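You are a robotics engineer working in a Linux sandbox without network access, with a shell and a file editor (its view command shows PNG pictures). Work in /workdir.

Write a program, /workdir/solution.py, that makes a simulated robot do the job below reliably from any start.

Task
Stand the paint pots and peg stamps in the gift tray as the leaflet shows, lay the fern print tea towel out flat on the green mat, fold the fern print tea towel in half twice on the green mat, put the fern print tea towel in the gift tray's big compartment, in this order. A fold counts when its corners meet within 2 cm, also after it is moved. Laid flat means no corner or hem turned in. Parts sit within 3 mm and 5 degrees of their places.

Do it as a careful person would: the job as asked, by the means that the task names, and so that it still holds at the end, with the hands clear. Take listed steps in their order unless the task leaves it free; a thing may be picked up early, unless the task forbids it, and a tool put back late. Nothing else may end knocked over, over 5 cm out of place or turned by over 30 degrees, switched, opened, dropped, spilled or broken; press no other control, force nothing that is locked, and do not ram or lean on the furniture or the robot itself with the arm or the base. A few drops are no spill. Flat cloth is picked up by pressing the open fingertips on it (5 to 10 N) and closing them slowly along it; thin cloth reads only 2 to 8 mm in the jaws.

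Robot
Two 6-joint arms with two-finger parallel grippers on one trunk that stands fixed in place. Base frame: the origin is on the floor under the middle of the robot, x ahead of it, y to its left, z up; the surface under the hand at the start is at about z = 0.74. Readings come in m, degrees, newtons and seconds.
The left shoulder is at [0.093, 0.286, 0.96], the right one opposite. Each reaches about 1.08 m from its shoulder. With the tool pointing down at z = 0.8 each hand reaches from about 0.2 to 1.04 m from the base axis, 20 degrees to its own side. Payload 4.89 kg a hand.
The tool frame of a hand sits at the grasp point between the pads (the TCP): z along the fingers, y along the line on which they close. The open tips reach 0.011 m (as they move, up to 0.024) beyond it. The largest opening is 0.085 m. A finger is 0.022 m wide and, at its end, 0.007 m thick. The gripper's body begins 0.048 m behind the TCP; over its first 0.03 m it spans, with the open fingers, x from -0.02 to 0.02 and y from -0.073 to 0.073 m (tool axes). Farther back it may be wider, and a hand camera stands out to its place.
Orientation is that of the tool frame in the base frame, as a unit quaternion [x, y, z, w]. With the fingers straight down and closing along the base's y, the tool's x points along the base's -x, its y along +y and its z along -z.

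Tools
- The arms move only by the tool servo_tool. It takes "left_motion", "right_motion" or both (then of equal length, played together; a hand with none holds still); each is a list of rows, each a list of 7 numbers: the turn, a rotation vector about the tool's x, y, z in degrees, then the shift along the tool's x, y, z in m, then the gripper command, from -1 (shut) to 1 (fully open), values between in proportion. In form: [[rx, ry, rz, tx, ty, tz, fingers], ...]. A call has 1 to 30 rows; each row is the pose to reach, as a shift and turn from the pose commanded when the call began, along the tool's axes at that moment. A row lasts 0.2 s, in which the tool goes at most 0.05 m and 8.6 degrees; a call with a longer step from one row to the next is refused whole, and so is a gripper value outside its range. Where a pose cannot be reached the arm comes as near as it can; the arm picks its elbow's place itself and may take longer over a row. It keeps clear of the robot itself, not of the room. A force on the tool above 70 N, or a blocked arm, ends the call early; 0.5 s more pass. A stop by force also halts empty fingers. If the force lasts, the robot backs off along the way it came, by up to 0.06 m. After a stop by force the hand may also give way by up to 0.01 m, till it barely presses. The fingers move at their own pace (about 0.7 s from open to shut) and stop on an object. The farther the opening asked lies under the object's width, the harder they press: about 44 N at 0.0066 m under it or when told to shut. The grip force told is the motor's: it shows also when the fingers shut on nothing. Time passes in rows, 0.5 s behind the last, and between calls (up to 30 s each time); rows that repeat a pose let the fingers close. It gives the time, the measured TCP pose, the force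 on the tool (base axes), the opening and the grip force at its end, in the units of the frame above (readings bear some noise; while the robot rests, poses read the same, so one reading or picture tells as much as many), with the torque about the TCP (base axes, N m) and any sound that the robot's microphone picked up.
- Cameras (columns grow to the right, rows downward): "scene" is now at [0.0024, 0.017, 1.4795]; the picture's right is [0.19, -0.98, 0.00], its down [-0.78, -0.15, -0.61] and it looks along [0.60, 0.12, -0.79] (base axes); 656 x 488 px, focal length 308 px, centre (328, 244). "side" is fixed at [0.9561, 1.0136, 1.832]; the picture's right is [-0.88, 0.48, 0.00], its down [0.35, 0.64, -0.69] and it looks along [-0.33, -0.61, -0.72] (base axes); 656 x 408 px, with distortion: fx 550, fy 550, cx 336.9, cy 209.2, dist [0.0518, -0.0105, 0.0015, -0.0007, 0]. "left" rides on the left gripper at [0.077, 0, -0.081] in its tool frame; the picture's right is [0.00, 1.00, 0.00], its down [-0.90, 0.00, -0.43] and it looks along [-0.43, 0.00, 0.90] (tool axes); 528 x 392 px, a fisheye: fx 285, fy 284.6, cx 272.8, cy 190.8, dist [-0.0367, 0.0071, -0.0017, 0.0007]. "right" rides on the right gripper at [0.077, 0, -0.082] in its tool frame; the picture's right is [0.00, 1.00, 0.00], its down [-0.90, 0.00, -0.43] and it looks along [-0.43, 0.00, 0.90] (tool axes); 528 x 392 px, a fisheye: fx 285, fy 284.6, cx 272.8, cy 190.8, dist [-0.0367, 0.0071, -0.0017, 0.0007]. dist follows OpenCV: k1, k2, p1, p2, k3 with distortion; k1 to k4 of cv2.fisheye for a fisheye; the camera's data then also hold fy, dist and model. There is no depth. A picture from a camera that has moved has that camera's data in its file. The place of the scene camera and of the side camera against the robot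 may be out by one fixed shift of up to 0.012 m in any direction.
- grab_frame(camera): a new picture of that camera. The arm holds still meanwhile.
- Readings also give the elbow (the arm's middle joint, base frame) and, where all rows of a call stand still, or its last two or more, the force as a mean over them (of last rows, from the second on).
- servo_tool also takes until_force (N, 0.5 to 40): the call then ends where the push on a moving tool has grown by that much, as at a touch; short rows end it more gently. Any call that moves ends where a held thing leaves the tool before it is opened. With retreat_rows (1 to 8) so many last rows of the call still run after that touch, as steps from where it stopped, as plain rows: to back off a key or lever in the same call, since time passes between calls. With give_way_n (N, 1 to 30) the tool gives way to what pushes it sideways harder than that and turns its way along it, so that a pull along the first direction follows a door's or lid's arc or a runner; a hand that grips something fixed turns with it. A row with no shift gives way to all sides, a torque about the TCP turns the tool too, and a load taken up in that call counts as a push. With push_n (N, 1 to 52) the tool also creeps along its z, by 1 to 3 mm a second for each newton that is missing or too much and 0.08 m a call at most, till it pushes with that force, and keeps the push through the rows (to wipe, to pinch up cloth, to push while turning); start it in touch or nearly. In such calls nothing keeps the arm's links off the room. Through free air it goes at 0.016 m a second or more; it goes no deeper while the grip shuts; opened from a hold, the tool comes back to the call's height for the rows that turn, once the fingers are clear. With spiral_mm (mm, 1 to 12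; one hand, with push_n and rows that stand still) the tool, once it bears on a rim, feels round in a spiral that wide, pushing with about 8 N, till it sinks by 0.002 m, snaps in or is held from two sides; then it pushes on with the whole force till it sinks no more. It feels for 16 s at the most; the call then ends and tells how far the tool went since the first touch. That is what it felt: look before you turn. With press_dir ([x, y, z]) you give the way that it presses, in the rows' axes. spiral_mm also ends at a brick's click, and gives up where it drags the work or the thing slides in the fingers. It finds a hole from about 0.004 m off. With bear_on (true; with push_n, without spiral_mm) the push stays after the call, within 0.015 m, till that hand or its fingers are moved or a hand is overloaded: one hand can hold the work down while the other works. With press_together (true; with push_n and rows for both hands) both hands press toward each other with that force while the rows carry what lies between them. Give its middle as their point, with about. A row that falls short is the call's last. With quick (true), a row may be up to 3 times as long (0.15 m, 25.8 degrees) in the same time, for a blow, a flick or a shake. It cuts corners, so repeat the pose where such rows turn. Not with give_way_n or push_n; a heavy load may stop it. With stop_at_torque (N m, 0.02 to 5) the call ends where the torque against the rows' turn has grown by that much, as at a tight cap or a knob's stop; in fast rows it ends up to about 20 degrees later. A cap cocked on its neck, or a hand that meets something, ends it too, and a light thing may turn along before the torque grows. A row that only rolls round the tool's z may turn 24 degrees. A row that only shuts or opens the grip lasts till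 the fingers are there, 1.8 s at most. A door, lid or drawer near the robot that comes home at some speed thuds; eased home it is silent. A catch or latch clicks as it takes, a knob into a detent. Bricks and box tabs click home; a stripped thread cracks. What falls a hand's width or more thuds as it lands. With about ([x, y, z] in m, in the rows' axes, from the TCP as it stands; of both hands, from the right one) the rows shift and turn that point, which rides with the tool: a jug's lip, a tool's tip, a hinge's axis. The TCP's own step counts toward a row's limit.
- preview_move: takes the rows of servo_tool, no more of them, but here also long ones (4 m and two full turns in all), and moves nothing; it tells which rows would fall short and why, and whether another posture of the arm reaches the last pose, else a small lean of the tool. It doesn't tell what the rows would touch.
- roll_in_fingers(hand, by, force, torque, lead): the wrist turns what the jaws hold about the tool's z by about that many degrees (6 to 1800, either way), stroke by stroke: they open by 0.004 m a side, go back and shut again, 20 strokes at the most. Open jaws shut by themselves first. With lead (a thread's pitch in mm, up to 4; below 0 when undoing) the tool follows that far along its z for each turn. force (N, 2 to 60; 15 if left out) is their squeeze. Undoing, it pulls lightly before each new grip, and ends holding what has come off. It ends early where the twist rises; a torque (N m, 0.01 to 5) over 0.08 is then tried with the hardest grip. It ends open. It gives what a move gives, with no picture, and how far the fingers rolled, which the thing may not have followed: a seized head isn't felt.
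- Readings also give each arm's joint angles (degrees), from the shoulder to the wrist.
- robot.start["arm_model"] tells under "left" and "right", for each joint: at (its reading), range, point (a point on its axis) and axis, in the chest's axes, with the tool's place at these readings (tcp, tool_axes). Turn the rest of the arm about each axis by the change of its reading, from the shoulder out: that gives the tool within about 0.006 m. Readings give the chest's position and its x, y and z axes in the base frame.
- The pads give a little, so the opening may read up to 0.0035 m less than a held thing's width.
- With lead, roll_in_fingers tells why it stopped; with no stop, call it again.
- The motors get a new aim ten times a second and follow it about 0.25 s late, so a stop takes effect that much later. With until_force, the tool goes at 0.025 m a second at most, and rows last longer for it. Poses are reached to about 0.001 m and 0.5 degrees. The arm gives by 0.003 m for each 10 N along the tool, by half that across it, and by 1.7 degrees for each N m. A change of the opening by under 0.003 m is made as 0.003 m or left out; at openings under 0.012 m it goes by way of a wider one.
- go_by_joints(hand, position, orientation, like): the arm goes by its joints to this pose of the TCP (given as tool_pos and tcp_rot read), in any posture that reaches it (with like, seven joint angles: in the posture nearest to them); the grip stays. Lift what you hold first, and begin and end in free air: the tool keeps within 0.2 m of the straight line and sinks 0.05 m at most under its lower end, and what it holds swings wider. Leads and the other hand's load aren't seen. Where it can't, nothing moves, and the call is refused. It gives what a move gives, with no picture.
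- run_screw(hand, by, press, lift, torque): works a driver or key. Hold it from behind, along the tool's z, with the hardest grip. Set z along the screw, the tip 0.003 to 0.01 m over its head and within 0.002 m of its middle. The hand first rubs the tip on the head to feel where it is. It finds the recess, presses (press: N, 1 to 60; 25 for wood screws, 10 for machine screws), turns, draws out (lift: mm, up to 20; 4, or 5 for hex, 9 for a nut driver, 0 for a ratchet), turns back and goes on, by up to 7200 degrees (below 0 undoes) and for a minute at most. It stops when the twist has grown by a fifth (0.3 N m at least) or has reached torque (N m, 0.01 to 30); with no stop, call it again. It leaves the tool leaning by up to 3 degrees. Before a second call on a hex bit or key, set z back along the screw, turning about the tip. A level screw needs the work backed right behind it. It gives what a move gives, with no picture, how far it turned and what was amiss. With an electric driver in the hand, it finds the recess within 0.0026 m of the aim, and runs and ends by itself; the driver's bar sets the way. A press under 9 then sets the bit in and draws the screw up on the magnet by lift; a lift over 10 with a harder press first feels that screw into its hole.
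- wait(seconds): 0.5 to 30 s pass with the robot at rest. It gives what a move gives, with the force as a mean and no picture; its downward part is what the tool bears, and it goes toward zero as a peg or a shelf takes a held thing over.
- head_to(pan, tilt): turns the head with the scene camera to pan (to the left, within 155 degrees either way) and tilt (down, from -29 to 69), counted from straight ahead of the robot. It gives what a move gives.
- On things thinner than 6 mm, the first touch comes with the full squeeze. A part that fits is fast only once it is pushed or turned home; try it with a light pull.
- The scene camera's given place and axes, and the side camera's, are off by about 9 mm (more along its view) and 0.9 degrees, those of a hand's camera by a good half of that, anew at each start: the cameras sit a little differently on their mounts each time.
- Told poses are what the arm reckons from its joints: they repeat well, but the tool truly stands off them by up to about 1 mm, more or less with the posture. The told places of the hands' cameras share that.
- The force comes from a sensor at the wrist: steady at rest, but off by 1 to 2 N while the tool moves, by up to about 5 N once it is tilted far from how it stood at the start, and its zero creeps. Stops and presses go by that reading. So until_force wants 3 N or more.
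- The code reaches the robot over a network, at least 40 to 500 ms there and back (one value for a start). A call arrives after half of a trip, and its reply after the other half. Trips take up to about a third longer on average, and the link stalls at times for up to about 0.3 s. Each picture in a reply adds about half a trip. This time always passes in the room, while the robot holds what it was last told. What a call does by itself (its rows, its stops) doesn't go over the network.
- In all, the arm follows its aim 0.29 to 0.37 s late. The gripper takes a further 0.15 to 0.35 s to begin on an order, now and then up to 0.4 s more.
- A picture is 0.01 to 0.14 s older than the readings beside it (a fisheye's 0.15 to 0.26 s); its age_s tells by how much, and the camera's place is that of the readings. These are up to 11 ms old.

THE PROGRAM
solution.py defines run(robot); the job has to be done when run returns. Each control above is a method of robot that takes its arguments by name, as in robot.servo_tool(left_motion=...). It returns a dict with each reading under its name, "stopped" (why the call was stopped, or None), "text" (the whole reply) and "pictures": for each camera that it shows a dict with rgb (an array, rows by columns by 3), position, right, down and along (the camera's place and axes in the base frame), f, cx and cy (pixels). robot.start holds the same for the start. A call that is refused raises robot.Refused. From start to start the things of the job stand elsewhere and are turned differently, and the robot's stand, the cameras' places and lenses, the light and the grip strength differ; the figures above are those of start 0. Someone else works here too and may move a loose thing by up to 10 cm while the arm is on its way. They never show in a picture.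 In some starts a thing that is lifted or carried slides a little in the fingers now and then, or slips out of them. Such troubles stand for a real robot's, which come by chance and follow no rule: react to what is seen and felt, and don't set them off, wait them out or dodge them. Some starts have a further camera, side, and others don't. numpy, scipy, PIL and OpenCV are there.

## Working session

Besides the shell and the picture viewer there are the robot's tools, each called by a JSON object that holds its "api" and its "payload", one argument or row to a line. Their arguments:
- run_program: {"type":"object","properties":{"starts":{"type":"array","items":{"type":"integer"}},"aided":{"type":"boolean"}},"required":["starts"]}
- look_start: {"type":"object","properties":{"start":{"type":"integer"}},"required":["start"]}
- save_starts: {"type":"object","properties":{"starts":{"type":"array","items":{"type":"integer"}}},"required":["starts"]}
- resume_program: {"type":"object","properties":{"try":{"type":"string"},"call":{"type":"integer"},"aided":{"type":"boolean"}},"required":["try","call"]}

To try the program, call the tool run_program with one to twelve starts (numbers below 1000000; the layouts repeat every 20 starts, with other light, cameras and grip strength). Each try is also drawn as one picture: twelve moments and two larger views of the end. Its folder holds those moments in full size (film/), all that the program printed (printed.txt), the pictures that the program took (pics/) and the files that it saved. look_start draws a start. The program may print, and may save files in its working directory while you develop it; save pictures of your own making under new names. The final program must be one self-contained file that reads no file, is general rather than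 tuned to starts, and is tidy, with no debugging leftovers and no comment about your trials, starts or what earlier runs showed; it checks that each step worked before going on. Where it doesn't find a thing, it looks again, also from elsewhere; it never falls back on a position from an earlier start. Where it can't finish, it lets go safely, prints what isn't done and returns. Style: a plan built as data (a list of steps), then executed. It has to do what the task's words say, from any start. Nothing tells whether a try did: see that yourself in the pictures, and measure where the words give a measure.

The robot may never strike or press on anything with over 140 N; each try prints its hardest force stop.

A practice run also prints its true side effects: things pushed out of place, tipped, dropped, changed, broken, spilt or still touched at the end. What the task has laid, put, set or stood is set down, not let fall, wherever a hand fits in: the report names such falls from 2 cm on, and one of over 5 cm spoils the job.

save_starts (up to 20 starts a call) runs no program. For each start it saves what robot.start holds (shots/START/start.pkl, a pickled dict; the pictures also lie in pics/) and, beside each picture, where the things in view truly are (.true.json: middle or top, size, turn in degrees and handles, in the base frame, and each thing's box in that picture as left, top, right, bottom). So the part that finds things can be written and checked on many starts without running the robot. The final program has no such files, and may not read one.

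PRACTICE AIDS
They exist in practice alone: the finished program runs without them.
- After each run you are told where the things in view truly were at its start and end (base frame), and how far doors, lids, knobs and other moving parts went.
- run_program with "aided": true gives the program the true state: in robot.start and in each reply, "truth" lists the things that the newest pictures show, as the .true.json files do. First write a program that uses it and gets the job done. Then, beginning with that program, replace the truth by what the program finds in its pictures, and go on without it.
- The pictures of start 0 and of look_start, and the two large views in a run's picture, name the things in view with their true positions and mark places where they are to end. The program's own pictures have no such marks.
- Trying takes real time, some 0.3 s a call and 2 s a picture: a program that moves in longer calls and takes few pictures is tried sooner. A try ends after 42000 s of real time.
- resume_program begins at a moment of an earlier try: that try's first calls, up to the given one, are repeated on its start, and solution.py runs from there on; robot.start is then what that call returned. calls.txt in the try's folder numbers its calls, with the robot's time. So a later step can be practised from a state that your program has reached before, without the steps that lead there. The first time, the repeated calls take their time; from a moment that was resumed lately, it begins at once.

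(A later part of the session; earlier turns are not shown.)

```bash
cd /workdir; cat src/j_cloth.py src/l_fold.py
```

```text
# ---------------------------------------------------------------- handling cloth

SPAN = 0.04  # the opening from which the fingers gather cloth
PRESS = 9.0  # newtons, with which they bear on it
INSET = 0.011  # from a hem to the middle of the fingertips
BRINK = 0.006  # from a corner to the inner face of the finger that is set on it
CAMERA = np.array([0.077, 0.0, -0.081])  # in the tool's frame
EMPTY = 0.0008  # shut fingers that read less hold no cloth
OVERHANG = 0.024  # how far a hem is laid out over the table's edge, to be taken by its faces
NEARER = 0.07  # how much nearer than usual a look has to reach to see that hem
UPRIGHT = np.zeros(2)


class Grip:
    """A pinch: the fingers meet at spot, both moving or only the one that goes along."""

    def __init__(self, spot, along, inward, centred=False, yaw=0.0, span=SPAN, pitch=0.0):
        self.spot, self.along, self.inward = np.array(spot), unit(along), unit(inward)
        self.centred, self.yaw, self.span, self.pitch = centred, yaw, span, pitch
        self.bulk = 0.0  # the way in which the towel leaves the fingers, counted from their yaw

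    @classmethod
    def at_corner(cls, tip, along, inward):
        """A pinch along a hem, which holds the very corner."""
        return cls(tip + (SPAN + BRINK) * along + INSET * inward, along, inward)

    @classmethod
    def across_corner(cls, corner):
        """A pinch whose ridge runs toward the corner's tip, and so leaves no flap."""
        depth = np.clip(0.03 / np.tan(np.radians(corner.angle / 2)), 0.034, 0.06)
        return cls(corner.tip + depth * corner.inward, left_of(corner.inward), corner.inward, centred=True)

    @property
    def start(self):
        """Where the middle between the open fingers is."""
        return self.spot - self.along * self.span / 2 * (not self.centred)


class Cloth:
    """Looks at the towel, pinches it, lifts it and lays it down."""

    def __init__(self, bench):
        self.bench, self.rig = bench, bench.rig
        self.held = {}  # the grip of each hand that holds the towel
        self.outward = {}
        self.outline = None

    def look(self, nearer=0.0):
        """The towel's outline, from three places above the mat; the view reaches that much nearer to the robot."""
        rig, mat, pictures = self.rig, self.bench.mat, []
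        hand = "right" if "left" in self.held else "left"
        if not self.held:
            self.bench.park(OTHER[hand])
        rig.rise(hand, CRUISE)
        for ahead, aside in ((0.04, 0.18), (-0.18, 0.1), (0.0, -0.02 if self.held else -0.06)):
            for back in np.arange(0, 0.2, 0.02):
                axes = tool(0, np.degrees(np.arctan2(back - ahead - nearer, 0.4)) - 12)
                place = at(mat.point([ahead - back, SIDE[hand] * aside]), TABLE + 0.4) - axes @ CAMERA
                if rig.room(hand, place, axes) > 6:
                    break
            rig.go(hand, (place, axes, WIDE), rest=1)
            pictures.append(rig.picture(hand))
        self.outline = Outline(pictures, mat, nearer)
        return self.outline

    def side(self, angle):
        """The middle and the outward normal of the towel's side that faces most nearly that way on the mat."""
        frame, way = self.outline.frame(), direction(self.bench.mat.yaw + angle)
        sides = [((first + last) / 2, left_of(unit(first - last))) for first, last in zip(frame, np.roll(frame, -1, 0))]
        return max(sides, key=lambda side: side[1] @ way)

    def edge(self, aside=0.0):
        """A point of the table's front edge, and its direction."""
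        mat = self.bench.mat
        return mat.point([-mat.half[0] - MARGIN, aside]), direction(mat.yaw + 90)

    def look_at_tray(self):
        bench = self.bench
        return towel_at_tray(bench.look("left", bench.tray.point(COMPARTMENT), 0.3), bench.tray, bench.mat)

    def find(self):
        """The towel's outline; if too little of it is on the mat, it is first fetched from in or beside the tray."""
        with contextlib.suppress(Trouble):
            if self.look().area > 0.1 * LONG * SHORT:
                return self.outline
        tray, (points, depths) = self.bench.tray, self.look_at_tray()
        local = tray.local(points)
        free = (np.abs(local - COMPARTMENT) < COMPARTMENT_HALF - 0.04).all(1) | (np.abs(local) > tray.half + 0.04).any(1)
        if (depths[free] > 0.012).any():
            grip = Grip(points[np.argmax(depths * free)], direction(tray.yaw), direction(tray.yaw + 90), centred=True)
            axes = self.stance("left", grip)
            if axes is None or self.bench.travel("left", self.touching(grip.spot, axes, SPAN) + 0.09 * UP, axes, SPAN):
                raise Trouble("a hand doesn't get to the towel")
            grip.yaw = yaw_of(axes)
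            self.gather({"left": grip})
            self.put_down()
        return self.look()

    def stance(self, hand, grip):
        """Tool axes for a pinch, as upright and as near the grip's yaw as the arm allows; None if out of reach."""
        yaw = grip.yaw + wrap(heading(grip.along) + 90 - grip.yaw, 180)
        for pitch in grip.pitch + np.array([0, 8, -8, 16, -16, 24, -24]):
            for axes in (tool(yaw, pitch), tool(wrap(yaw + 180), pitch)):
                rooms = (self.rig.room(hand, self.touching(spot, axes, 0.0) + lift * UP, axes)
                         for spot, lift in ((grip.start, 0.09), (grip.spot, 0.0)))
                if abs(yaw_of(axes)) < max(135, abs(grip.yaw) + 10) and all(room > 4 for room in rooms):
                    return axes
        return None

    def aloft(self, hand, tips, yaw, lean=UPRIGHT):
        """The pose with the fingertips at a place, leaning as told or as nearly so as the arm allows."""
        choices = []
        for slant in sorted(range(-36, 61, 6), key=abs):
            axes = leaning([slant, 0]) @ leaning(lean) @ tool(yaw, self.held[hand].pitch)
            place = tips - tip_reach(0.0) * axes[:, 2]
            choices.append((self.rig.room(hand, place, axes), place, axes))
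            if choices[-1][0] > 12:
                break
        return max(choices, key=lambda choice: choice[0])[1:]

    def tips(self, hand):
        place, axes = self.rig.aim[hand]
        return place + tip_reach(0.0) * axes[:, 2]

    def touching(self, spot, axes, opening):
        """Where the TCP is with the fingertips on the table at a spot."""
        return at(spot, TABLE + 0.011 * abs(axes[2, 0])) - tip_reach(opening) * axes[:, 2]

    def approach(self, hand, grip, axes):
        """Brings the open fingers over a grip, and corrects the grip by a close look."""
        rig = self.rig
        if axes is None or rig.go(hand, (self.touching(grip.start, axes, SPAN) + 0.09 * UP, axes, grip.span), rest=1):
            raise Trouble("a hand doesn't get to the towel")
        shift = self.outline.shift(rig.picture(hand), grip.start, self.bench.mat)
        if shift is None:
            raise Trouble("the towel isn't where it was")
        grip.spot, grip.yaw = grip.spot + shift, yaw_of(axes)
        grip.bulk = heading(grip.inward + grip.along * (not grip.centred)) - grip.yaw

    def pinch(self, grips):
        for hand in sorted(grips, key=lambda h: -self.rig.aim[h][0][2]):
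            self.approach(hand, grips[hand], self.stance(hand, grips[hand]))
        self.gather(grips)

    def press(self, grips, force):
        """Sets the open fingertips of one hand or both on the cloth under them."""
        rig = self.rig
        places = {h: self.touching(grip.start, rig.aim[h][1], grip.span) for h, grip in grips.items()}
        if rig.move(**{h: (place + 0.02 * UP,) for h, place in places.items()}):
            raise Trouble("a hand doesn't get to the towel")
        rig.move(step=0.005, options={"until_force": 5}, **{h: (place + 0.003 * UP,) for h, place in places.items()})
        rig.move(rest=1, options={"push_n": force}, **{h: (None,) for h in grips})

    def gather(self, grips):
        """Presses the fingertips on the cloth and closes them along it."""
        rig = self.rig
        self.press(grips, PRESS)
        tracks = {}
        for hand, grip in grips.items():
            poses = []
            for share in (0.25, 0.5, 0.75, 1.0):
                poses += [(None, None, grip.span * (1 - share))]
                poses += [(rig.aim[hand][0] + at(share * (grip.spot - grip.start), 0.0),)] * (not grip.centred)
            tracks[hand] = rig.track(hand, poses + [(None,)])
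            self.outward[hand] = -np.sign(grip.along @ rig.aim[hand][1][:2, 1])
        rig.play(tracks, push_n=PRESS)
        if any(rig.width(hand) < EMPTY for hand in grips):
            self.release(*grips)
            raise Trouble("the fingers didn't get hold of the towel")
        self.held.update(grips)

    def iron(self, grips):
        """Draws a hem out by its corners; then the inner fingers hold them down while the outer ones stroke them flat."""
        rig, tracks = self.rig, {}
        for hand, grip in sorted(grips.items()):
            self.approach(hand, grip, leaning(-1.5 * grip.inward) @ self.stance(hand, grip))
        self.press(grips, PRESS)
        pull = -0.011 * sum(grip.inward for grip in grips.values())
        for hand, grip in grips.items():
            drawn = rig.aim[hand][0] + at(pull - 0.009 * grip.inward, 0.0)
            stroke = [(drawn + at((grip.span - opening) / 2 * grip.inward, tip_reach(opening) - tip_reach(grip.span)), None, opening)
                      for opening in np.linspace(grip.span, 0.08, 15)]
            tracks[hand] = rig.track(hand, stroke, step=0.006)
        rig.play(tracks, push_n=PRESS)
        self.release(*grips, opening=0.08)

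    def slide(self, grips, *legs):
        """Presses the open fingertips on all layers and slides them; each leg gives the grips' spots a goal each, and a twist."""
        rig, stopped = self.rig, None
        for hand, grip in grips.items():
            self.approach(hand, grip, self.stance(hand, grip))
        self.press(grips, 5.0)
        offsets = {hand: rig.aim[hand][0][:2] - grip.spot for hand, grip in grips.items()}
        for *goals, twist in legs:
            poses = {hand: (at(goal + offsets[hand], rig.aim[hand][0][2]), turn("z", twist) @ rig.aim[hand][1])
                     for hand, goal in zip(grips, goals)}
            stopped = stopped or rig.move(step=0.008, rows=1 + abs(twist) // 4.5, rest=1, options={"push_n": 5.0}, **poses)
        self.release(*grips, opening=max(grip.span for grip in grips.values()))
        self.check(stopped)

    def clasp(self, spots, way, overhang, closer=0.0, dip=0.03, lean=38):
        """Takes the end that stands out over the table's edge by its faces: the lower fingers swing it up, then the upper ones shut."""
        rig, tracks = self.rig, {}
        arc = [np.maximum(overhang * direction(angle) - (overhang - 0.005) * direction(90 - lean) - [closer, 0], [0.004, -dip])
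               for angle in (-30, 0, 25, 45)]
        for hand, spot in spots.items():
            grip = Grip(spot, way, way, True, heading(way) + (90 if len(spots) == 1 else -90 * SIDE[hand]))
            axes = leaning(lean * way) @ tool(grip.yaw)
            under = -axes[:, 1] * np.sign(axes[2, 1])

            def jaw(out, height, opening=WIDE):
                """The pose with the lower pad's tip that far outside the edge, and that high."""
                return at(spot - out * way, TABLE + height) - under * opening / 2 - tip_reach(opening) * axes[:, 2], axes, opening

            while rig.room(hand, *jaw(overhang + 0.011, 0.1)[:2]) < 7 and distance(spot, grip.spot) < 0.05:
                spot = spot - 0.01 * SIDE[hand] * left_of(way)
            if rig.go(hand, jaw(overhang + 0.006, 0.1)):
                raise Trouble("a hand doesn't get to the towel")
            poses = [jaw(overhang + 0.011, -dip), *(jaw(*tip) for tip in arc)]
            for wider, opening in ((WIDE, 0.068), (0.068, 0.05), (0.05, 0.03), (0.03, 0.012), (0.012, 0.0)):
                poses += [jaw(*arc[-1], wider)[:2] + (opening,), jaw(*arc[-1], max(opening, 0.003))[:2] + (opening,)]
            tracks[hand] = rig.track(hand, poses, step=0.02) + poses[-1:] * 2
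            self.held[hand] = grip
        self.check(rig.play(tracks))

    def check(self, stopped):
        """Makes sure that a move went through with the cloth still in the fingers."""
        if any(self.rig.width(hand) < EMPTY for hand in self.held):
            raise Trouble("the towel isn't in the fingers")
        if stopped:
            raise Trouble("a hand didn't get there with the towel")

    def release(self, *hands, opening=SPAN):
        """Opens the fingers and lifts them off."""
        rig = self.rig
        rig.move(rest=1, **{h: (None, None, opening) for h in hands})
        clear = {h: (rig.aim[h][0] - 0.07 * rig.aim[h][1][:, 2],) for h in hands}
        if rig.move(step=0.025, **clear):
            rig.move(step=0.025, **clear)
        self.held = {h: grip for h, grip in self.held.items() if h not in hands}

    def smooth_out(self):
        """Lets go by undoing the pinch: the loose end is swept under the outer finger, which draws the ridge flat."""
        rig, tracks = self.rig, {}
        for hand in (h for h, grip in self.held.items() if not grip.centred):
            axes, spot = rig.aim[hand][1], self.tips(hand)[:2]
            way = self.outward[hand] * unit(axes[:2, 1])

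            def pose(out, lift, opening=0.0):
                return (self.touching(spot + out * way, axes, opening) + lift * UP,)

            poses = [pose(0, 0.02), pose(-0.006, 0.011), pose(-0.012, 0.005), pose(-0.014, 0.001), pose(-0.014, 0.001), pose(0, 0.001)]
            for opening in np.linspace(0, SPAN, 5)[1:]:
                poses += [pose(opening / 2, 0.001, opening), (None, None, opening)]
            tracks[hand] = rig.track(hand, poses)
        if tracks:
            rig.play(tracks)
        self.release(*self.held)

    def trail(self, hand):
        """Lets the towel hang from one hand, and draws it out along the mat toward that hand's side."""
        rig, mat, side, grip = self.rig, self.bench.mat, SIDE[hand], self.held[hand]
        self.bench.park(OTHER[hand])
        yaw = wrap(-90 * side - grip.bulk)
        yaw = yaw if abs(yaw) < 120 else wrap(yaw + 180)
        ahead = min(0.0, 0.72 - mat.centre[0])
        top, *way_down = (self.aloft(hand, at(mat.point([ahead, aside * side]), TABLE + height), yaw)
                          for aside, height in ((-0.15, 0.535), (-0.12, 0.49), (0.05, 0.32), (0.25, 0.12), (0.3, 0.09)))
        halfway = self.aloft(hand, at((self.tips(hand) + top[0]) / 2, TABLE + 0.33), (yaw + grip.yaw) / 2)
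        grip.yaw = yaw
        self.check(rig.go(hand, halfway, top, step=0.035, rest=4))
        self.check(rig.go(hand, *way_down, step=0.03))

    def middle(self):
        return np.mean([self.tips(h) for h in self.held], axis=0)

    def bar(self):
        """From the right hand's fingertips to the left one's."""
        return (self.tips("left") - self.tips("right"))[:2]

    def spread(self):
        return float(np.linalg.norm(self.bar()))

    def swing(self, middle, height, angle=0.0, scale=1.0, lean=UPRIGHT, step=0.03, rest=0):
        """Moves the hands that hold the cloth like the ends of a bar, which turns by an angle and grows by a scale."""
        hands, centre, goal = sorted(self.held), self.middle(), at(middle, TABLE + height)

        def tips(hand, share):
            arm = (self.tips(hand) - centre) * [1 + share * (scale - 1), 1 + share * (scale - 1), 1 - share]
            return centre + share * (goal - centre) + turn("z", share * angle) @ arm

        first = {h: self.rig.aim[h][1] for h in hands}
        for grip in self.held.values():
            limit = max(150, abs(grip.yaw))
            grip.yaw = np.clip(grip.yaw + angle, -limit, limit)
        last = {h: self.aloft(h, tips(h, 1.0), self.held[h].yaw, lean)[1] for h in hands}
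        turning = max(10 * Rotation.from_matrix(first[h].T @ between(first[h], last[h], 0.1)).magnitude() for h in hands)
        longest = max(distance(tips(h, 0.0), tips(h, 0.1)) for h in hands) * 10
        rows = int(max(longest / step, turning / 0.12)) + 1
        tracks = {h: [] for h in hands}
        for hand in hands:
            for share in np.r_[np.linspace(0, 1, rows + 1)[1:], [1.0] * rest]:
                axes = between(first[hand], last[hand], share)
                tracks[hand].append((tips(hand, share) - tip_reach(0.0) * axes[:, 2], axes, 0.0))
        self.check(self.rig.play(tracks))

    def stretch(self, longest):
        """Draws the hands apart till the cloth between them is taut, or they are that far apart."""
        rig = self.rig
        way, slack = unit(self.tips("left") - self.tips("right")), longest - self.spread()
        if slack > 0.004 and rig.move(step=0.0025, options={"until_force": 3.5},
                                      **{h: (rig.aim[h][0] + SIDE[h] * way * slack / 2,) for h in HANDS}):
            rig.move(**{h: (rig.aim[h][0] - SIDE[h] * way * 0.002,) for h in HANDS})
        self.check(None)

    def hoist(self, longest=0.49):
        """Hangs the towel between both hands, taut, over the middle of the mat; gives how far apart they are."""
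        mat = self.bench.mat
        near = mat.point([min(0.0, 0.72 - mat.centre[0]), 0.0])
        self.swing((self.middle()[:2] + near) / 2, 0.17, scale=0.96)
        self.swing(near, LONG + 0.01, wrap(mat.yaw + 90 - heading(self.bar())), rest=2)
        self.stretch(longest)
        return self.spread()

    def lay_out(self, away, depth, end, floor=0.0):
        """Lays down what hangs that deep so that it trails: away from the robot (1) over the table's edge, or toward it (-1)."""
        mat = self.bench.mat
        if away > 0:
            drag = end[0] + mat.half[0] + MARGIN + 0.025 - depth
            course = (drag, -0.03), (drag + 0.075, 0.065), (0.03, 0.06)
        else:
            drag = min(mat.half[0] - 0.025 - end[0] - depth, 0.09)
            course = (drag, -0.025), (0.01 + drag / 2, 0.015), (0.015, 0.06)
        for k, (to_drag, laid) in enumerate(course):
            spot = mat.point([end[0] - away * (depth - laid + to_drag), end[1]])
            self.swing(spot, floor + depth - laid, step=0.02 if k else 0.03, rest=0 if k else 3)
        self.swing(mat.point(end), floor + 0.022, step=0.02, rest=1)

    def free_empty_hands(self):
        for hand in [h for h in self.held if self.rig.width(h) < EMPTY]:
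            self.release(hand)

    def put_down(self):
        """Lowers what the hands still hold onto the mat and lets go."""
        rig, mat = self.rig, self.bench.mat
        self.free_empty_hands()
        if len(self.held) == 1:
            hand = next(iter(self.held))
            self.bench.park(OTHER[hand])
            tips = self.tips(hand)
            spot = mat.point(np.clip(mat.local(tips), [-0.03, -0.1], [0.03, 0.1]))
            high = max(tips[2], TABLE + 0.4 * (distance(spot, tips[:2]) > 0.15))
            way = at(tips, high), at(spot, high), at(spot, TABLE + 0.04)
            rig.go(hand, *(self.aloft(hand, place, self.held[hand].yaw) for place in way), step=0.03)
        elif self.held:
            shift = at(mat.centre - self.middle()[:2], 0.0)
            rig.move(step=0.03, **{h: (rig.aim[h][0] + shift,) for h in HANDS})
            rig.move(step=0.03, **{h: (rig.aim[h][0] + (TABLE + 0.04 - self.tips(h)[2]) * UP,) for h in HANDS})
        if self.held:
            self.release(*self.held)


# ---------------------------------------------------------------- folding the towel and putting it in the tray

DEEP = 0.029  # the overhang of the twice folded towel's open end, where the fingers have to reach four layers


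def fits(outline, width, length):
    """Whether an outline is a rectangle whose sides lie within the (least, most) of a width and a length."""
    least, most = np.array([width, width, length, length]).T
    return bool((least < outline.sides()).all() and (outline.sides() < most).all() and outline.gaps().max() < 0.02)


def is_strip(outline):
    ends = side_lengths([outline.corner_near(point).tip for point in outline.frame()])[:2]
    return fits(outline, (0.126, 0.158), (0.415, 0.452)) and ends.max() < 0.158


def is_quarter(outline):
    return fits(outline, (0.128, 0.165), (0.198, 0.231))


def is_stowed(points):
    """Whether the towel's points, in the tray's axes, fill a quarter's rectangle inside the big compartment."""
    if len(points) < 100 or (np.abs(points - COMPARTMENT) > COMPARTMENT_HALF + 0.01).any(1).mean() > 0.005:
        return False
    width, length = sorted(cv2.minAreaRect(points.astype(np.float32))[1])
    return 0.128 < width < 0.178 and 0.195 < length < 0.242 and cv2.contourArea(cv2.convexHull(points.astype(np.float32))) > 0.88 * width * length


class Folder:
    """Folds by pinching up both ends of the middle line and drawing the hanging halves onto the mat together."""

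    def __init__(self, cloth):
        self.cloth, self.rig, self.bench = cloth, cloth.rig, cloth.bench

    def aside(self):
        """How far to the left on the mat the strip lies, where both arms reach its ends."""
        centre = self.bench.mat.centre
        return min(np.interp(centre[0], [0.68, 0.78], [0.0, 0.08]) - centre[1], 0.14)

    def overhang(self):
        """How far the towel's near side stands out over the table's edge."""
        return (self.cloth.edge()[0] - self.cloth.side(180)[0]) @ direction(self.bench.mat.yaw)

    def to_edge(self, overhang):
        """Slides the towel till its near side stands out about that far over the table's edge, unless it does so already."""
        cloth, ahead = self.cloth, direction(self.bench.mat.yaw)
        if abs(self.overhang() - overhang) > 0.012:
            (near, outward), inset = cloth.side(180), max(overhang, self.overhang()) + 0.016
            grip = Grip(near - inset * outward, left_of(outward), -outward, centred=True, span=0.075)
            cloth.slide({"left": grip}, (cloth.edge(self.aside())[0] + (inset - overhang) * ahead, 0.0))
            cloth.look(NEARER)

    def first(self):
        """Brings the long hems together, and lays the strip lengthwise with its near end out over the table's edge."""
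        cloth, mat, span = self.cloth, self.bench.mat, 0.07
        (left, outward), (right, _) = cloth.side(90), cloth.side(-90)
        cloth.pinch({hand: Grip(end - 0.016 * SIDE[hand] * outward, left_of(outward), -SIDE[hand] * outward, True, heading(outward), span)
                     for hand, end in zip(HANDS, (left, right) + 0.004 * left_of(outward))})
        spread, depth, edge = cloth.spread(), (SHORT - span) / 2, -mat.half[0] - MARGIN
        cloth.swing(cloth.middle(), 0.03)
        cloth.stretch(spread + 0.025)
        cloth.swing(cloth.middle(), depth + 0.04, rest=2)
        cloth.swing(mat.point([edge - 0.04, 0.0]), depth + 0.04, wrap(mat.yaw + 90 - heading(cloth.bar())))
        cloth.swing(mat.point([edge - 0.04, 0.0]), 0.025, rest=2)
        cloth.swing(mat.point([edge + depth + 0.055, 0.0]), 0.018, step=0.015)
        ahead, aside = edge + LONG / 2, self.aside() - 0.055
        lean = np.interp(mat.centre[0], [0.68, 0.76], [12.5, 0.0]) * direction(mat.yaw + 90)
        cloth.swing(mat.point([edge + depth + 0.08, 0.0]), depth + 0.045, step=0.015)
        cloth.swing(mat.point([ahead, aside + 0.177]), depth + 0.045, -90, lean=lean, rest=2)
        for to_go, height in ((0.175, depth + 0.02), (0.08, depth - 0.014), (0.022, 0.036), (0.004, 0.018)):
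            cloth.swing(mat.point([ahead, aside + to_go]), height, lean=lean, step=0.015)
        cloth.swing(mat.point([ahead - OVERHANG, aside]), 0.014, lean=0.6 * lean + 17 * direction(mat.yaw + 90), step=0.008)
        cloth.release(*HANDS, opening=0.026)
        if not is_strip(cloth.look(NEARER)):
            raise Trouble("the corners of the fold don't meet")

    def far_end_shift(self, far, way, drawn):
        """How far the strip's far end lies off the place it was drawn to, as both hands see it."""
        shifts = [self.cloth.outline.shift(self.rig.picture(hand), far + SIDE[hand] * SHORT / 5 * left_of(way), self.bench.mat, drawn, 0.04)
                  for hand in HANDS]
        return np.mean([shift for shift in shifts if shift is not None] or [np.zeros(2)], axis=0)

    def second(self):
        """Takes the strip's near end, draws the strip in and lays that end on the far one."""
        cloth, mat = self.cloth, self.bench.mat
        self.to_edge(OVERHANG)
        (far, _), (left, outward), (right, inward) = cloth.side(0), cloth.side(90), cloth.side(-90)
        way, edge = left_of(unit(inward - outward)), cloth.edge()
        spots = {"left": crossing((left - 0.016 * outward, way), edge), "right": crossing((right - 0.014 * inward, way), edge)}
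        cloth.clasp(spots, direction(mat.yaw), OVERHANG)
        skew, reach = wrap(heading(way) + 90 - heading(cloth.bar())), (far - cloth.middle()[:2]) @ way
        drawn = (np.clip(0.8 - mat.centre[0], 0.05, 0.11) - mat.local(far)[0]) * way
        start, half = cloth.middle()[:2] + drawn, reach - LONG / 2 - 0.01
        cloth.swing(start, 0.012, lean=25 * way, step=0.015)
        for along, height, lean in ((0.5, 0.48, 15), (1.0, 0.82, 0)):
            cloth.swing(start + along * half * way, 0.018 + height * half, skew / 2, lean=lean * way, step=0.02, rest=1)
        shift = self.far_end_shift(far, way, drawn)
        askew = np.degrees(shift @ left_of(way) / LONG)
        for along, height, lean in ((1.6, 0.44, -15), (1.95, 0.14, -25), (2.06, 0.0, -30)):
            spot = start + along * half * way + min(along - 0.8, 1) * shift
            cloth.swing(spot, 0.018 + height * half, (skew + askew) / 3, lean=lean * way, step=0.02)
        cloth.release(*HANDS, opening=0.03)
        if not is_quarter(cloth.look()):
            raise Trouble("the corners of the fold don't meet")

    def turn_round(self):
        """Turns the folded towel round on the mat, and slides its open end out over the table's edge."""
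        cloth, mat, outward = self.cloth, self.bench.mat, self.cloth.side(180)[1]
        middle, length = cloth.outline.frame().mean(0), cloth.outline.sides()[2:].mean()
        aside, half_turn = np.clip(mat.local(middle)[1], -0.08, 0.08), wrap(mat.yaw + 180 - heading(outward)) - 180
        pivot, goal = mat.point([-0.085, aside]), mat.point([length / 2 - DEEP - mat.half[0] - MARGIN, aside])
        grip = Grip(middle, outward, left_of(outward), centred=True, yaw=90.0, span=0.075)
        cloth.slide({"left": grip}, (pivot, 0.0), (pivot, half_turn / 2), (pivot, half_turn / 2), (goal, 0.0))

    def way_in(self):
        """The way along the big compartment in which the towel is drawn in, and how the fingers lean back toward it."""
        tray = self.bench.tray
        onward = direction(90 + wrap(tray.yaw - 90, 180))
        for way, angle in ((onward, 35), (onward, 28), (onward, 20), (-onward, 35)):
            axes = leaning(-angle * way) @ tool(heading(-way) + 90)
            if self.rig.room("left", at(tray.point(COMPARTMENT) + 0.125 * way, TABLE + 0.1), axes) > 12:
                return way, -angle * way
        return onward, UPRIGHT

    def stow(self):
        """Clamps the open end, which keeps the corners together, and draws the towel over the rim into the big compartment."""
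        cloth, mat, tray = self.cloth, self.bench.mat, self.bench.tray
        (way, lean), ahead, depth = self.way_in(), direction(mat.yaw), LONG / 2 - DEEP + 0.005
        rim = tray.point(COMPARTMENT) - tray.half[0] * way
        if not is_quarter(cloth.look(NEARER)):
            raise Trouble("the folds have shifted")
        self.to_edge(DEEP - 0.004)
        cloth.clasp({"left": crossing(cloth.side(180), cloth.edge()) - 0.01 * left_of(ahead)}, ahead, DEEP, closer=0.005, dip=0.036)
        cloth.swing(cloth.middle()[:2] + 0.3 * depth * ahead, 0.5 * depth, lean=-10 * ahead, step=0.02)
        cloth.swing(cloth.middle()[:2] + 0.3 * depth * ahead, depth + 0.07, lean=-12 * ahead, step=0.02)
        cloth.swing(rim - 0.15 * way, depth + 0.07, heading(-way) - mat.yaw, lean=8 * way, rest=3)
        for along, height in ((-0.145, depth + 0.005), (-0.04, depth - 0.035), (0.04, 0.08), (0.13, 0.055)):
            cloth.swing(rim + along * way, height, lean=8 * way, step=0.015)
        cloth.swing(rim + 0.18 * way, 0.03, step=0.015)
        cloth.swing(tray.point(COMPARTMENT) + (depth - LONG / 4 - 0.006) * way, 0.021, lean=lean, step=0.012)
        cloth.release("left", opening=0.024)
        if not is_stowed(tray.local(cloth.look_at_tray()[0])):
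            raise Trouble("the towel doesn't lie neatly in the big compartment")
```

```bash
cd /workdir; cat src/k_spread.py src/m_plan.py
```

```text
# ---------------------------------------------------------------- spreading the towel

LAYS = 4  # how often the open towel is laid before it is taken by one corner again
OPEN = 0.86 * LONG * SHORT  # the area from which the towel's four sides show

Move = collections.namedtuple("Move", "cost grips then")  # pinches by hand, and what is done with them


class Spreader:
    """Goes hand over hand from corner to corner till the towel lies open, then lays it by a long hem till it is flat."""

    def __init__(self, cloth):
        self.cloth, self.bench = cloth, cloth.bench
        self.chance = np.random.default_rng(0)
        self.sequels = None  # lists the moves for the free hand while the other one holds on
        self.shunned = []
        self.lays = self.lays_in_a_row = self.strokes_left = 0

    def is_flat(self, outline, gap=0.01, shortfall=0.0045):
        """Whether the towel lies on the mat at its full size, with no hem or corner turned in."""
        mat, slack = self.bench.mat, 0.001 * np.clip(self.lays - 2, 0, 5)
        return bool(outline.area > (0.99 - 2 * (shortfall + slack)) * LONG * SHORT and outline.gaps().max() < gap + slack
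                    and (outline.sides() > np.array([SHORT, SHORT, LONG, LONG]) - shortfall - slack).all()
                    and (np.abs(mat.local(outline.frame())) < mat.half).all())

    def doubt(self, corner):
        """The cost of relying on a corner; chance keeps a choice that leads nowhere from being made again and again."""
        shunned = sum(distance(corner.tip, spot) < 0.09 for spot in self.shunned)
        return min(corner.flaw, 4) + 3 * shunned + self.chance.uniform(0, 0.4)

    def any_corners(self, outline, hands):
        """Moves that begin anew, with the towel hanging from one corner."""
        for corner in outline.corners:
            for hand in hands:
                across = SIDE[hand] * self.bench.mat.local(corner.tip)[1] < 0
                cost = 20 + self.doubt(corner) - 8 * distance(corner.tip, outline.centre) + across
                yield Move(cost, {hand: Grip.across_corner(corner)}, self.hang)

    def far_ends(self, outline, holder):
        """Moves that take the corner which hung lowest."""
        for corner in outline.corners:
            length = distance(at(corner.tip, TABLE), self.cloth.tips(holder))
            yield Move(10 + self.doubt(corner) / 2 - 30 * length, {OTHER[holder]: Grip.across_corner(corner)}, self.lay_by_diagonal)

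    def hem_ends(self, outline, holder):
        """Moves that take a neighbour of the corner held, or both ends of another hem: best a long one that nothing covers."""
        held, by_long_hem = self.cloth.tips(holder), functools.partial(self.lay_by_hem, longest=LONG - 0.044)
        for corner in outline.corners:
            length, on_top = distance(at(corner.tip, TABLE), held), outline.on_top(corner, held[:2])
            cost = self.doubt(corner) + min(abs(length - 0.38) / 0.05 + 4 * (0.9 - on_top), 2 + abs(length - 0.26) / 0.04)
            if cost < 6.5:
                then = by_long_hem if on_top > 0.8 and length < 0.41 else self.lay_by_hem
                yield Move(cost, {OTHER[holder]: Grip.across_corner(corner)}, then)
            for end in (end for end in outline.corners if distance(end.tip, held[:2]) > 0.36):
                length, on_top = distance(corner.tip, end.tip), outline.on_top(corner, end.tip)
                if 0.33 < length < 0.46 and on_top > 0.67:
                    cost = self.doubt(corner) / 2 + self.doubt(end) / 8 + 4 * (0.95 - on_top)
                    yield Move(cost, {holder: Grip.across_corner(corner), OTHER[holder]: Grip.across_corner(end)}, by_long_hem)

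    def long_hems(self, outline):
        """Moves that lay the open towel once more, best by the long hem whose corners are bare."""
        frame = outline.frame()
        for first, last in zip(frame, np.roll(frame, -1, 0)):
            along, grips = unit(last - first), {}
            if abs(along[1]) < 0.8 or distance(first, last) < LONG - 0.07:
                continue
            cost = float(along[1] < 0) + self.chance.uniform(0, 0.5)
            for end, way in ((first, along), (last, -along)):
                corner = outline.corner_near(end)
                flaw = min(corner.flaw, 4) + distance(corner.tip, end) / 0.015
                grip = Grip.at_corner(corner.tip, way, left_of(along)) if flaw < 3.5 else Grip.across_corner(corner)
                grips["left" if way[1] < 0 else "right"], cost = grip, cost + flaw
            yield Move(cost, grips, functools.partial(self.lay_flat, away=np.sign(along[1])))

    def is_feasible(self, move):
        """Whether the pinches lie on the mat, within reach and clear of the other hand; turns them to suit the move."""
        cloth, mat = self.cloth, self.bench.mat
        if len({*move.grips, *cloth.held}) == 2:
            left, right = (move.grips[h].spot if h in move.grips else cloth.tips(h)[:2] for h in HANDS)
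            if distance(left, right) < 0.17 or left[1] - right[1] < 0.05:
                return False
            for hand, grip in move.grips.items():
                grip.yaw = wrap(heading(left - right) - 90 - 25 * SIDE[hand])
        return all((np.abs(mat.local(grip.start)) < mat.half + 0.005).all() and cloth.stance(hand, grip) is not None
                   for hand, grip in move.grips.items())

    def hand_over(self, keeper):
        if OTHER[keeper] in self.cloth.held:
            self.shunned = [self.cloth.tips(OTHER[keeper])[:2]]
            self.cloth.release(OTHER[keeper])

    def hang(self, keeper):
        self.hand_over(keeper)
        self.cloth.trail(keeper)
        self.sequels, self.shunned, self.lays_in_a_row = self.far_ends, [], 0

    def lay_by_diagonal(self, keeper):
        if self.cloth.hoist() < 0.32:
            return self.hang(keeper)
        self.lay_triangle(keeper)

    def lay_triangle(self, keeper):
        """Leaves the towel folded along a diagonal, with its other two corners standing out."""
        self.cloth.lay_out(1, 0.265, [0.1, 0.0])
        self.hand_over(keeper)
        self.sequels = self.hem_ends

    def lay_by_hem(self, keeper, longest=0.44):
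        """Draws the towel out toward the robot, which bares its far corners; the hands' spread tells which side they hold."""
        cloth = self.cloth
        spread = cloth.hoist(longest)
        if spread > 0.41:
            self.lay_triangle(keeper)
        elif spread > 0.29:
            cloth.lay_out(-1, 0.275, [-0.155, 0.0])
            cloth.release(*HANDS)
        else:
            cloth.lay_out(-1, 0.28, [-0.21, -0.08 * SIDE[keeper]], floor=0.12)
            self.hand_over(keeper)
            cloth.swing(self.bench.mat.point([-0.19, 0.2 * SIDE[keeper]]), 0.1)
            self.sequels = self.hem_ends

    def lay_flat(self, keeper, away):
        cloth = self.cloth
        if not 0.29 < cloth.hoist(LONG) < LONG - 0.015:
            return self.hang(keeper)
        cloth.lay_out(away, SHORT - 2 * INSET, [away * (SHORT / 2 - INSET) - 0.018, 0.0])
        cloth.smooth_out()
        self.count_lay()
        self.strokes_left = 3

    def count_lay(self):
        self.lays, self.lays_in_a_row, self.strokes_left = self.lays + 1, self.lays_in_a_row + 1, 0

    def inside_short_hem(self, hand, inset):
        """The line across the towel that runs that far inside the short hem on one hand's side."""
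        middle, outward = self.cloth.side(90 * SIDE[hand])
        return middle - inset * outward, left_of(outward)

    def needs_turning_over(self, outline):
        """Whether something is turned under that a pinch would only press in, and the near hem is fit to lay the towel by."""
        (near, outward), sides = self.cloth.side(180), outline.sides()
        spots = [crossing((near, left_of(outward)), self.inside_short_hem(hand, 0.04)) for hand in HANDS]
        fit = (outline.area > OPEN and distance(*spots) > LONG - 0.13 and outward[0] < -0.95
               and sides[:2].mean() > SHORT - 0.027 and max(map(outline.gap, [near, *spots])) < 0.008)
        return fit and self.lays_in_a_row < LAYS and (self.lays_in_a_row > 0 or sides[3] < LONG - 0.01)

    def turn_over(self):
        """Slides the near hem over the table's edge and lays the towel by it, which brings up what was turned under."""
        cloth, mat = self.cloth, self.bench.mat
        self.count_lay()
        (near, outward), ahead, inset = cloth.side(180), direction(mat.yaw), OVERHANG + 0.018
        line = near - inset * outward, left_of(outward)
        grips = {hand: Grip(crossing(line, self.inside_short_hem(hand, 0.06)), line[1], -outward, centred=True) for hand in HANDS}
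        middle, aside = np.clip(-mat.centre[1], -0.025, 0.025), distance(*(grip.spot for grip in grips.values())) / 2 + 0.001
        cloth.slide(grips, (*(cloth.edge(middle + SIDE[hand] * aside)[0] + (inset - OVERHANG) * ahead for hand in HANDS), 0.0))
        cloth.look(NEARER)
        spots = {hand: crossing(cloth.edge(), self.inside_short_hem(hand, 0.04)) for hand in HANDS}
        cloth.clasp(spots, ahead, OVERHANG, closer=0.005, lean=30)
        cloth.hoist(LONG)
        end = np.array([SHORT / 2 - 0.04, 0.0])
        cloth.lay_out(1, SHORT - 0.02, end - [0.01, 0.0])
        cloth.swing(mat.point(end), 0.014, lean=-25 * ahead, step=0.01)
        cloth.release(*HANDS, opening=0.03)
        self.strokes_left = 3

    def iron(self, outline):
        """Irons the corners of the far hem, then those of the near one, then once more those of the worse one."""
        frame, grips = outline.frame(), {}
        local = self.bench.mat.local(frame) - self.bench.mat.local(frame.mean(0))
        hem = {3: 1, 2: -1, 1: local[outline.gaps().argmax(), 0]}[self.strokes_left]
        self.strokes_left -= 1
        for k in np.flatnonzero(hem * local[:, 0] > 0):
            inward = unit(unit(frame[k - 1] - frame[k]) + unit(frame[k - 3] - frame[k]))
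            grips["left" if local[k, 1] > 0 else "right"] = Grip(frame[k] + max(0.055, 2 * outline.gaps()[k] + 0.02) * inward, inward, inward, centred=True, span=0.016)
        if len(grips) == 2 and self.is_feasible(Move(0, grips, None)):
            self.cloth.iron(grips)

    def advance(self):
        """Looks, and makes the next move; tells whether the towel lies flat."""
        cloth = self.cloth
        holder = next(iter(cloth.held), None)
        if holder and self.sequels is None:
            self.hang(holder)
        outline = cloth.look() if holder else cloth.find()
        if holder and outline.area > OPEN:
            cloth.release(holder)
            return False
        if holder:
            moves = [*self.sequels(outline, holder), *self.any_corners(outline, [OTHER[holder]])]
        elif self.strokes_left < 2 and self.is_flat(outline):
            return True
        elif self.strokes_left and self.is_flat(outline, gap=0.026, shortfall=0.04):
            self.iron(outline)
            return False
        elif self.needs_turning_over(outline):
            self.turn_over()
            return False
        else:
            moves = [*self.any_corners(outline, HANDS)]
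            moves += self.long_hems(outline) if outline.area > 0.8 * OPEN and self.lays_in_a_row < LAYS else []
        move = next(filter(self.is_feasible, sorted(moves, key=lambda move: move.cost)), None)
        if move is None:
            self.sequels = None
            raise Trouble("no corner of the towel is within reach")
        keeper = list(move.grips)[-1]
        if holder in move.grips:
            cloth.release(holder)
        if len(move.grips) + len(cloth.held) == 1:
            self.bench.park(OTHER[keeper])
        self.shunned += [grip.start for grip in move.grips.values()]
        self.strokes_left = 0
        cloth.pinch(move.grips)
        self.sequels, self.shunned = None, []
        move.then(keeper)
        return False

    def spread(self):
        """Lays the towel out flat on the mat."""
        cloth, troubles = self.cloth, 0
        self.sequels, self.shunned, self.lays_in_a_row = None, [], 0
        while self.bench.has_time():
            try:
                if self.advance():
                    return
                troubles = 0
            except Trouble as trouble:
                print(f"{trouble}; looking again")
                troubles += 1
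                cloth.free_empty_hands()
                if troubles % 3 == 0 or len(cloth.held) == 2:
                    cloth.put_down()
                elif troubles % 3 == 2:
                    self.sequels = None
        raise Trouble("the towel doesn't lie flat")


# ---------------------------------------------------------------- the plan

SETBACKS = 10  # how many failed steps are made good before the robot gives up

Step = collections.namedtuple("Step", "what action needs", defaults=[None])  # needs tests the towel's outline


def make_plan(bench, cloth):
    packer, spreader, folder = Packer(bench), Spreader(cloth), Folder(cloth)
    return [
        Step("find the mat and the tray", bench.get_bearings),
        *(Step(f"stand the {name} in its hole", functools.partial(packer.pack, name)) for name in HOLES),
        Step("check that every part sits in its hole", packer.review),
        Step("lay the towel out flat on the mat", spreader.spread),
        Step("fold the towel in half", folder.first, spreader.is_flat),
        Step("fold the towel in half again", folder.second, is_strip),
        Step("turn the towel's open end to the table's edge", folder.turn_round, is_quarter),
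        Step("find the tray again", packer.review, is_quarter),
        Step("put the towel in the big compartment", folder.stow, is_quarter),
        Step("take the hands away", bench.stand_back)]


def recover(plan, index, bench, cloth):
    """Lets go after a failed step, and gives the latest step up to it for which the towel is fit."""
    outline = None
    with contextlib.suppress(Trouble):
        cloth.put_down()
        bench.let_go()
        outline = cloth.look(NEARER) if plan[index].needs else None
    while plan[index].needs and not (outline and plan[index].needs(outline)):
        index -= 1
    return index


def run(robot):
    bench = Bench(robot)
    cloth = Cloth(bench)
    plan, index, setbacks = make_plan(bench, cloth), 0, 0
    while index < len(plan):
        try:
            plan[index].action()
            print(f"Done at {bench.rig.reading['t']:.0f} s: {plan[index].what}.")
            index += 1
        except Trouble as trouble:
            print(f"Couldn't {plan[index].what}: {trouble}.")
            index, setbacks = recover(plan, index, bench, cloth), setbacks + 1
            if setbacks > SETBACKS or not bench.has_time():
                break
    print("Not done: " + "; ".join(step.what for step in plan[index:]) + "." if plan[index:] else "The job is done.")
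```

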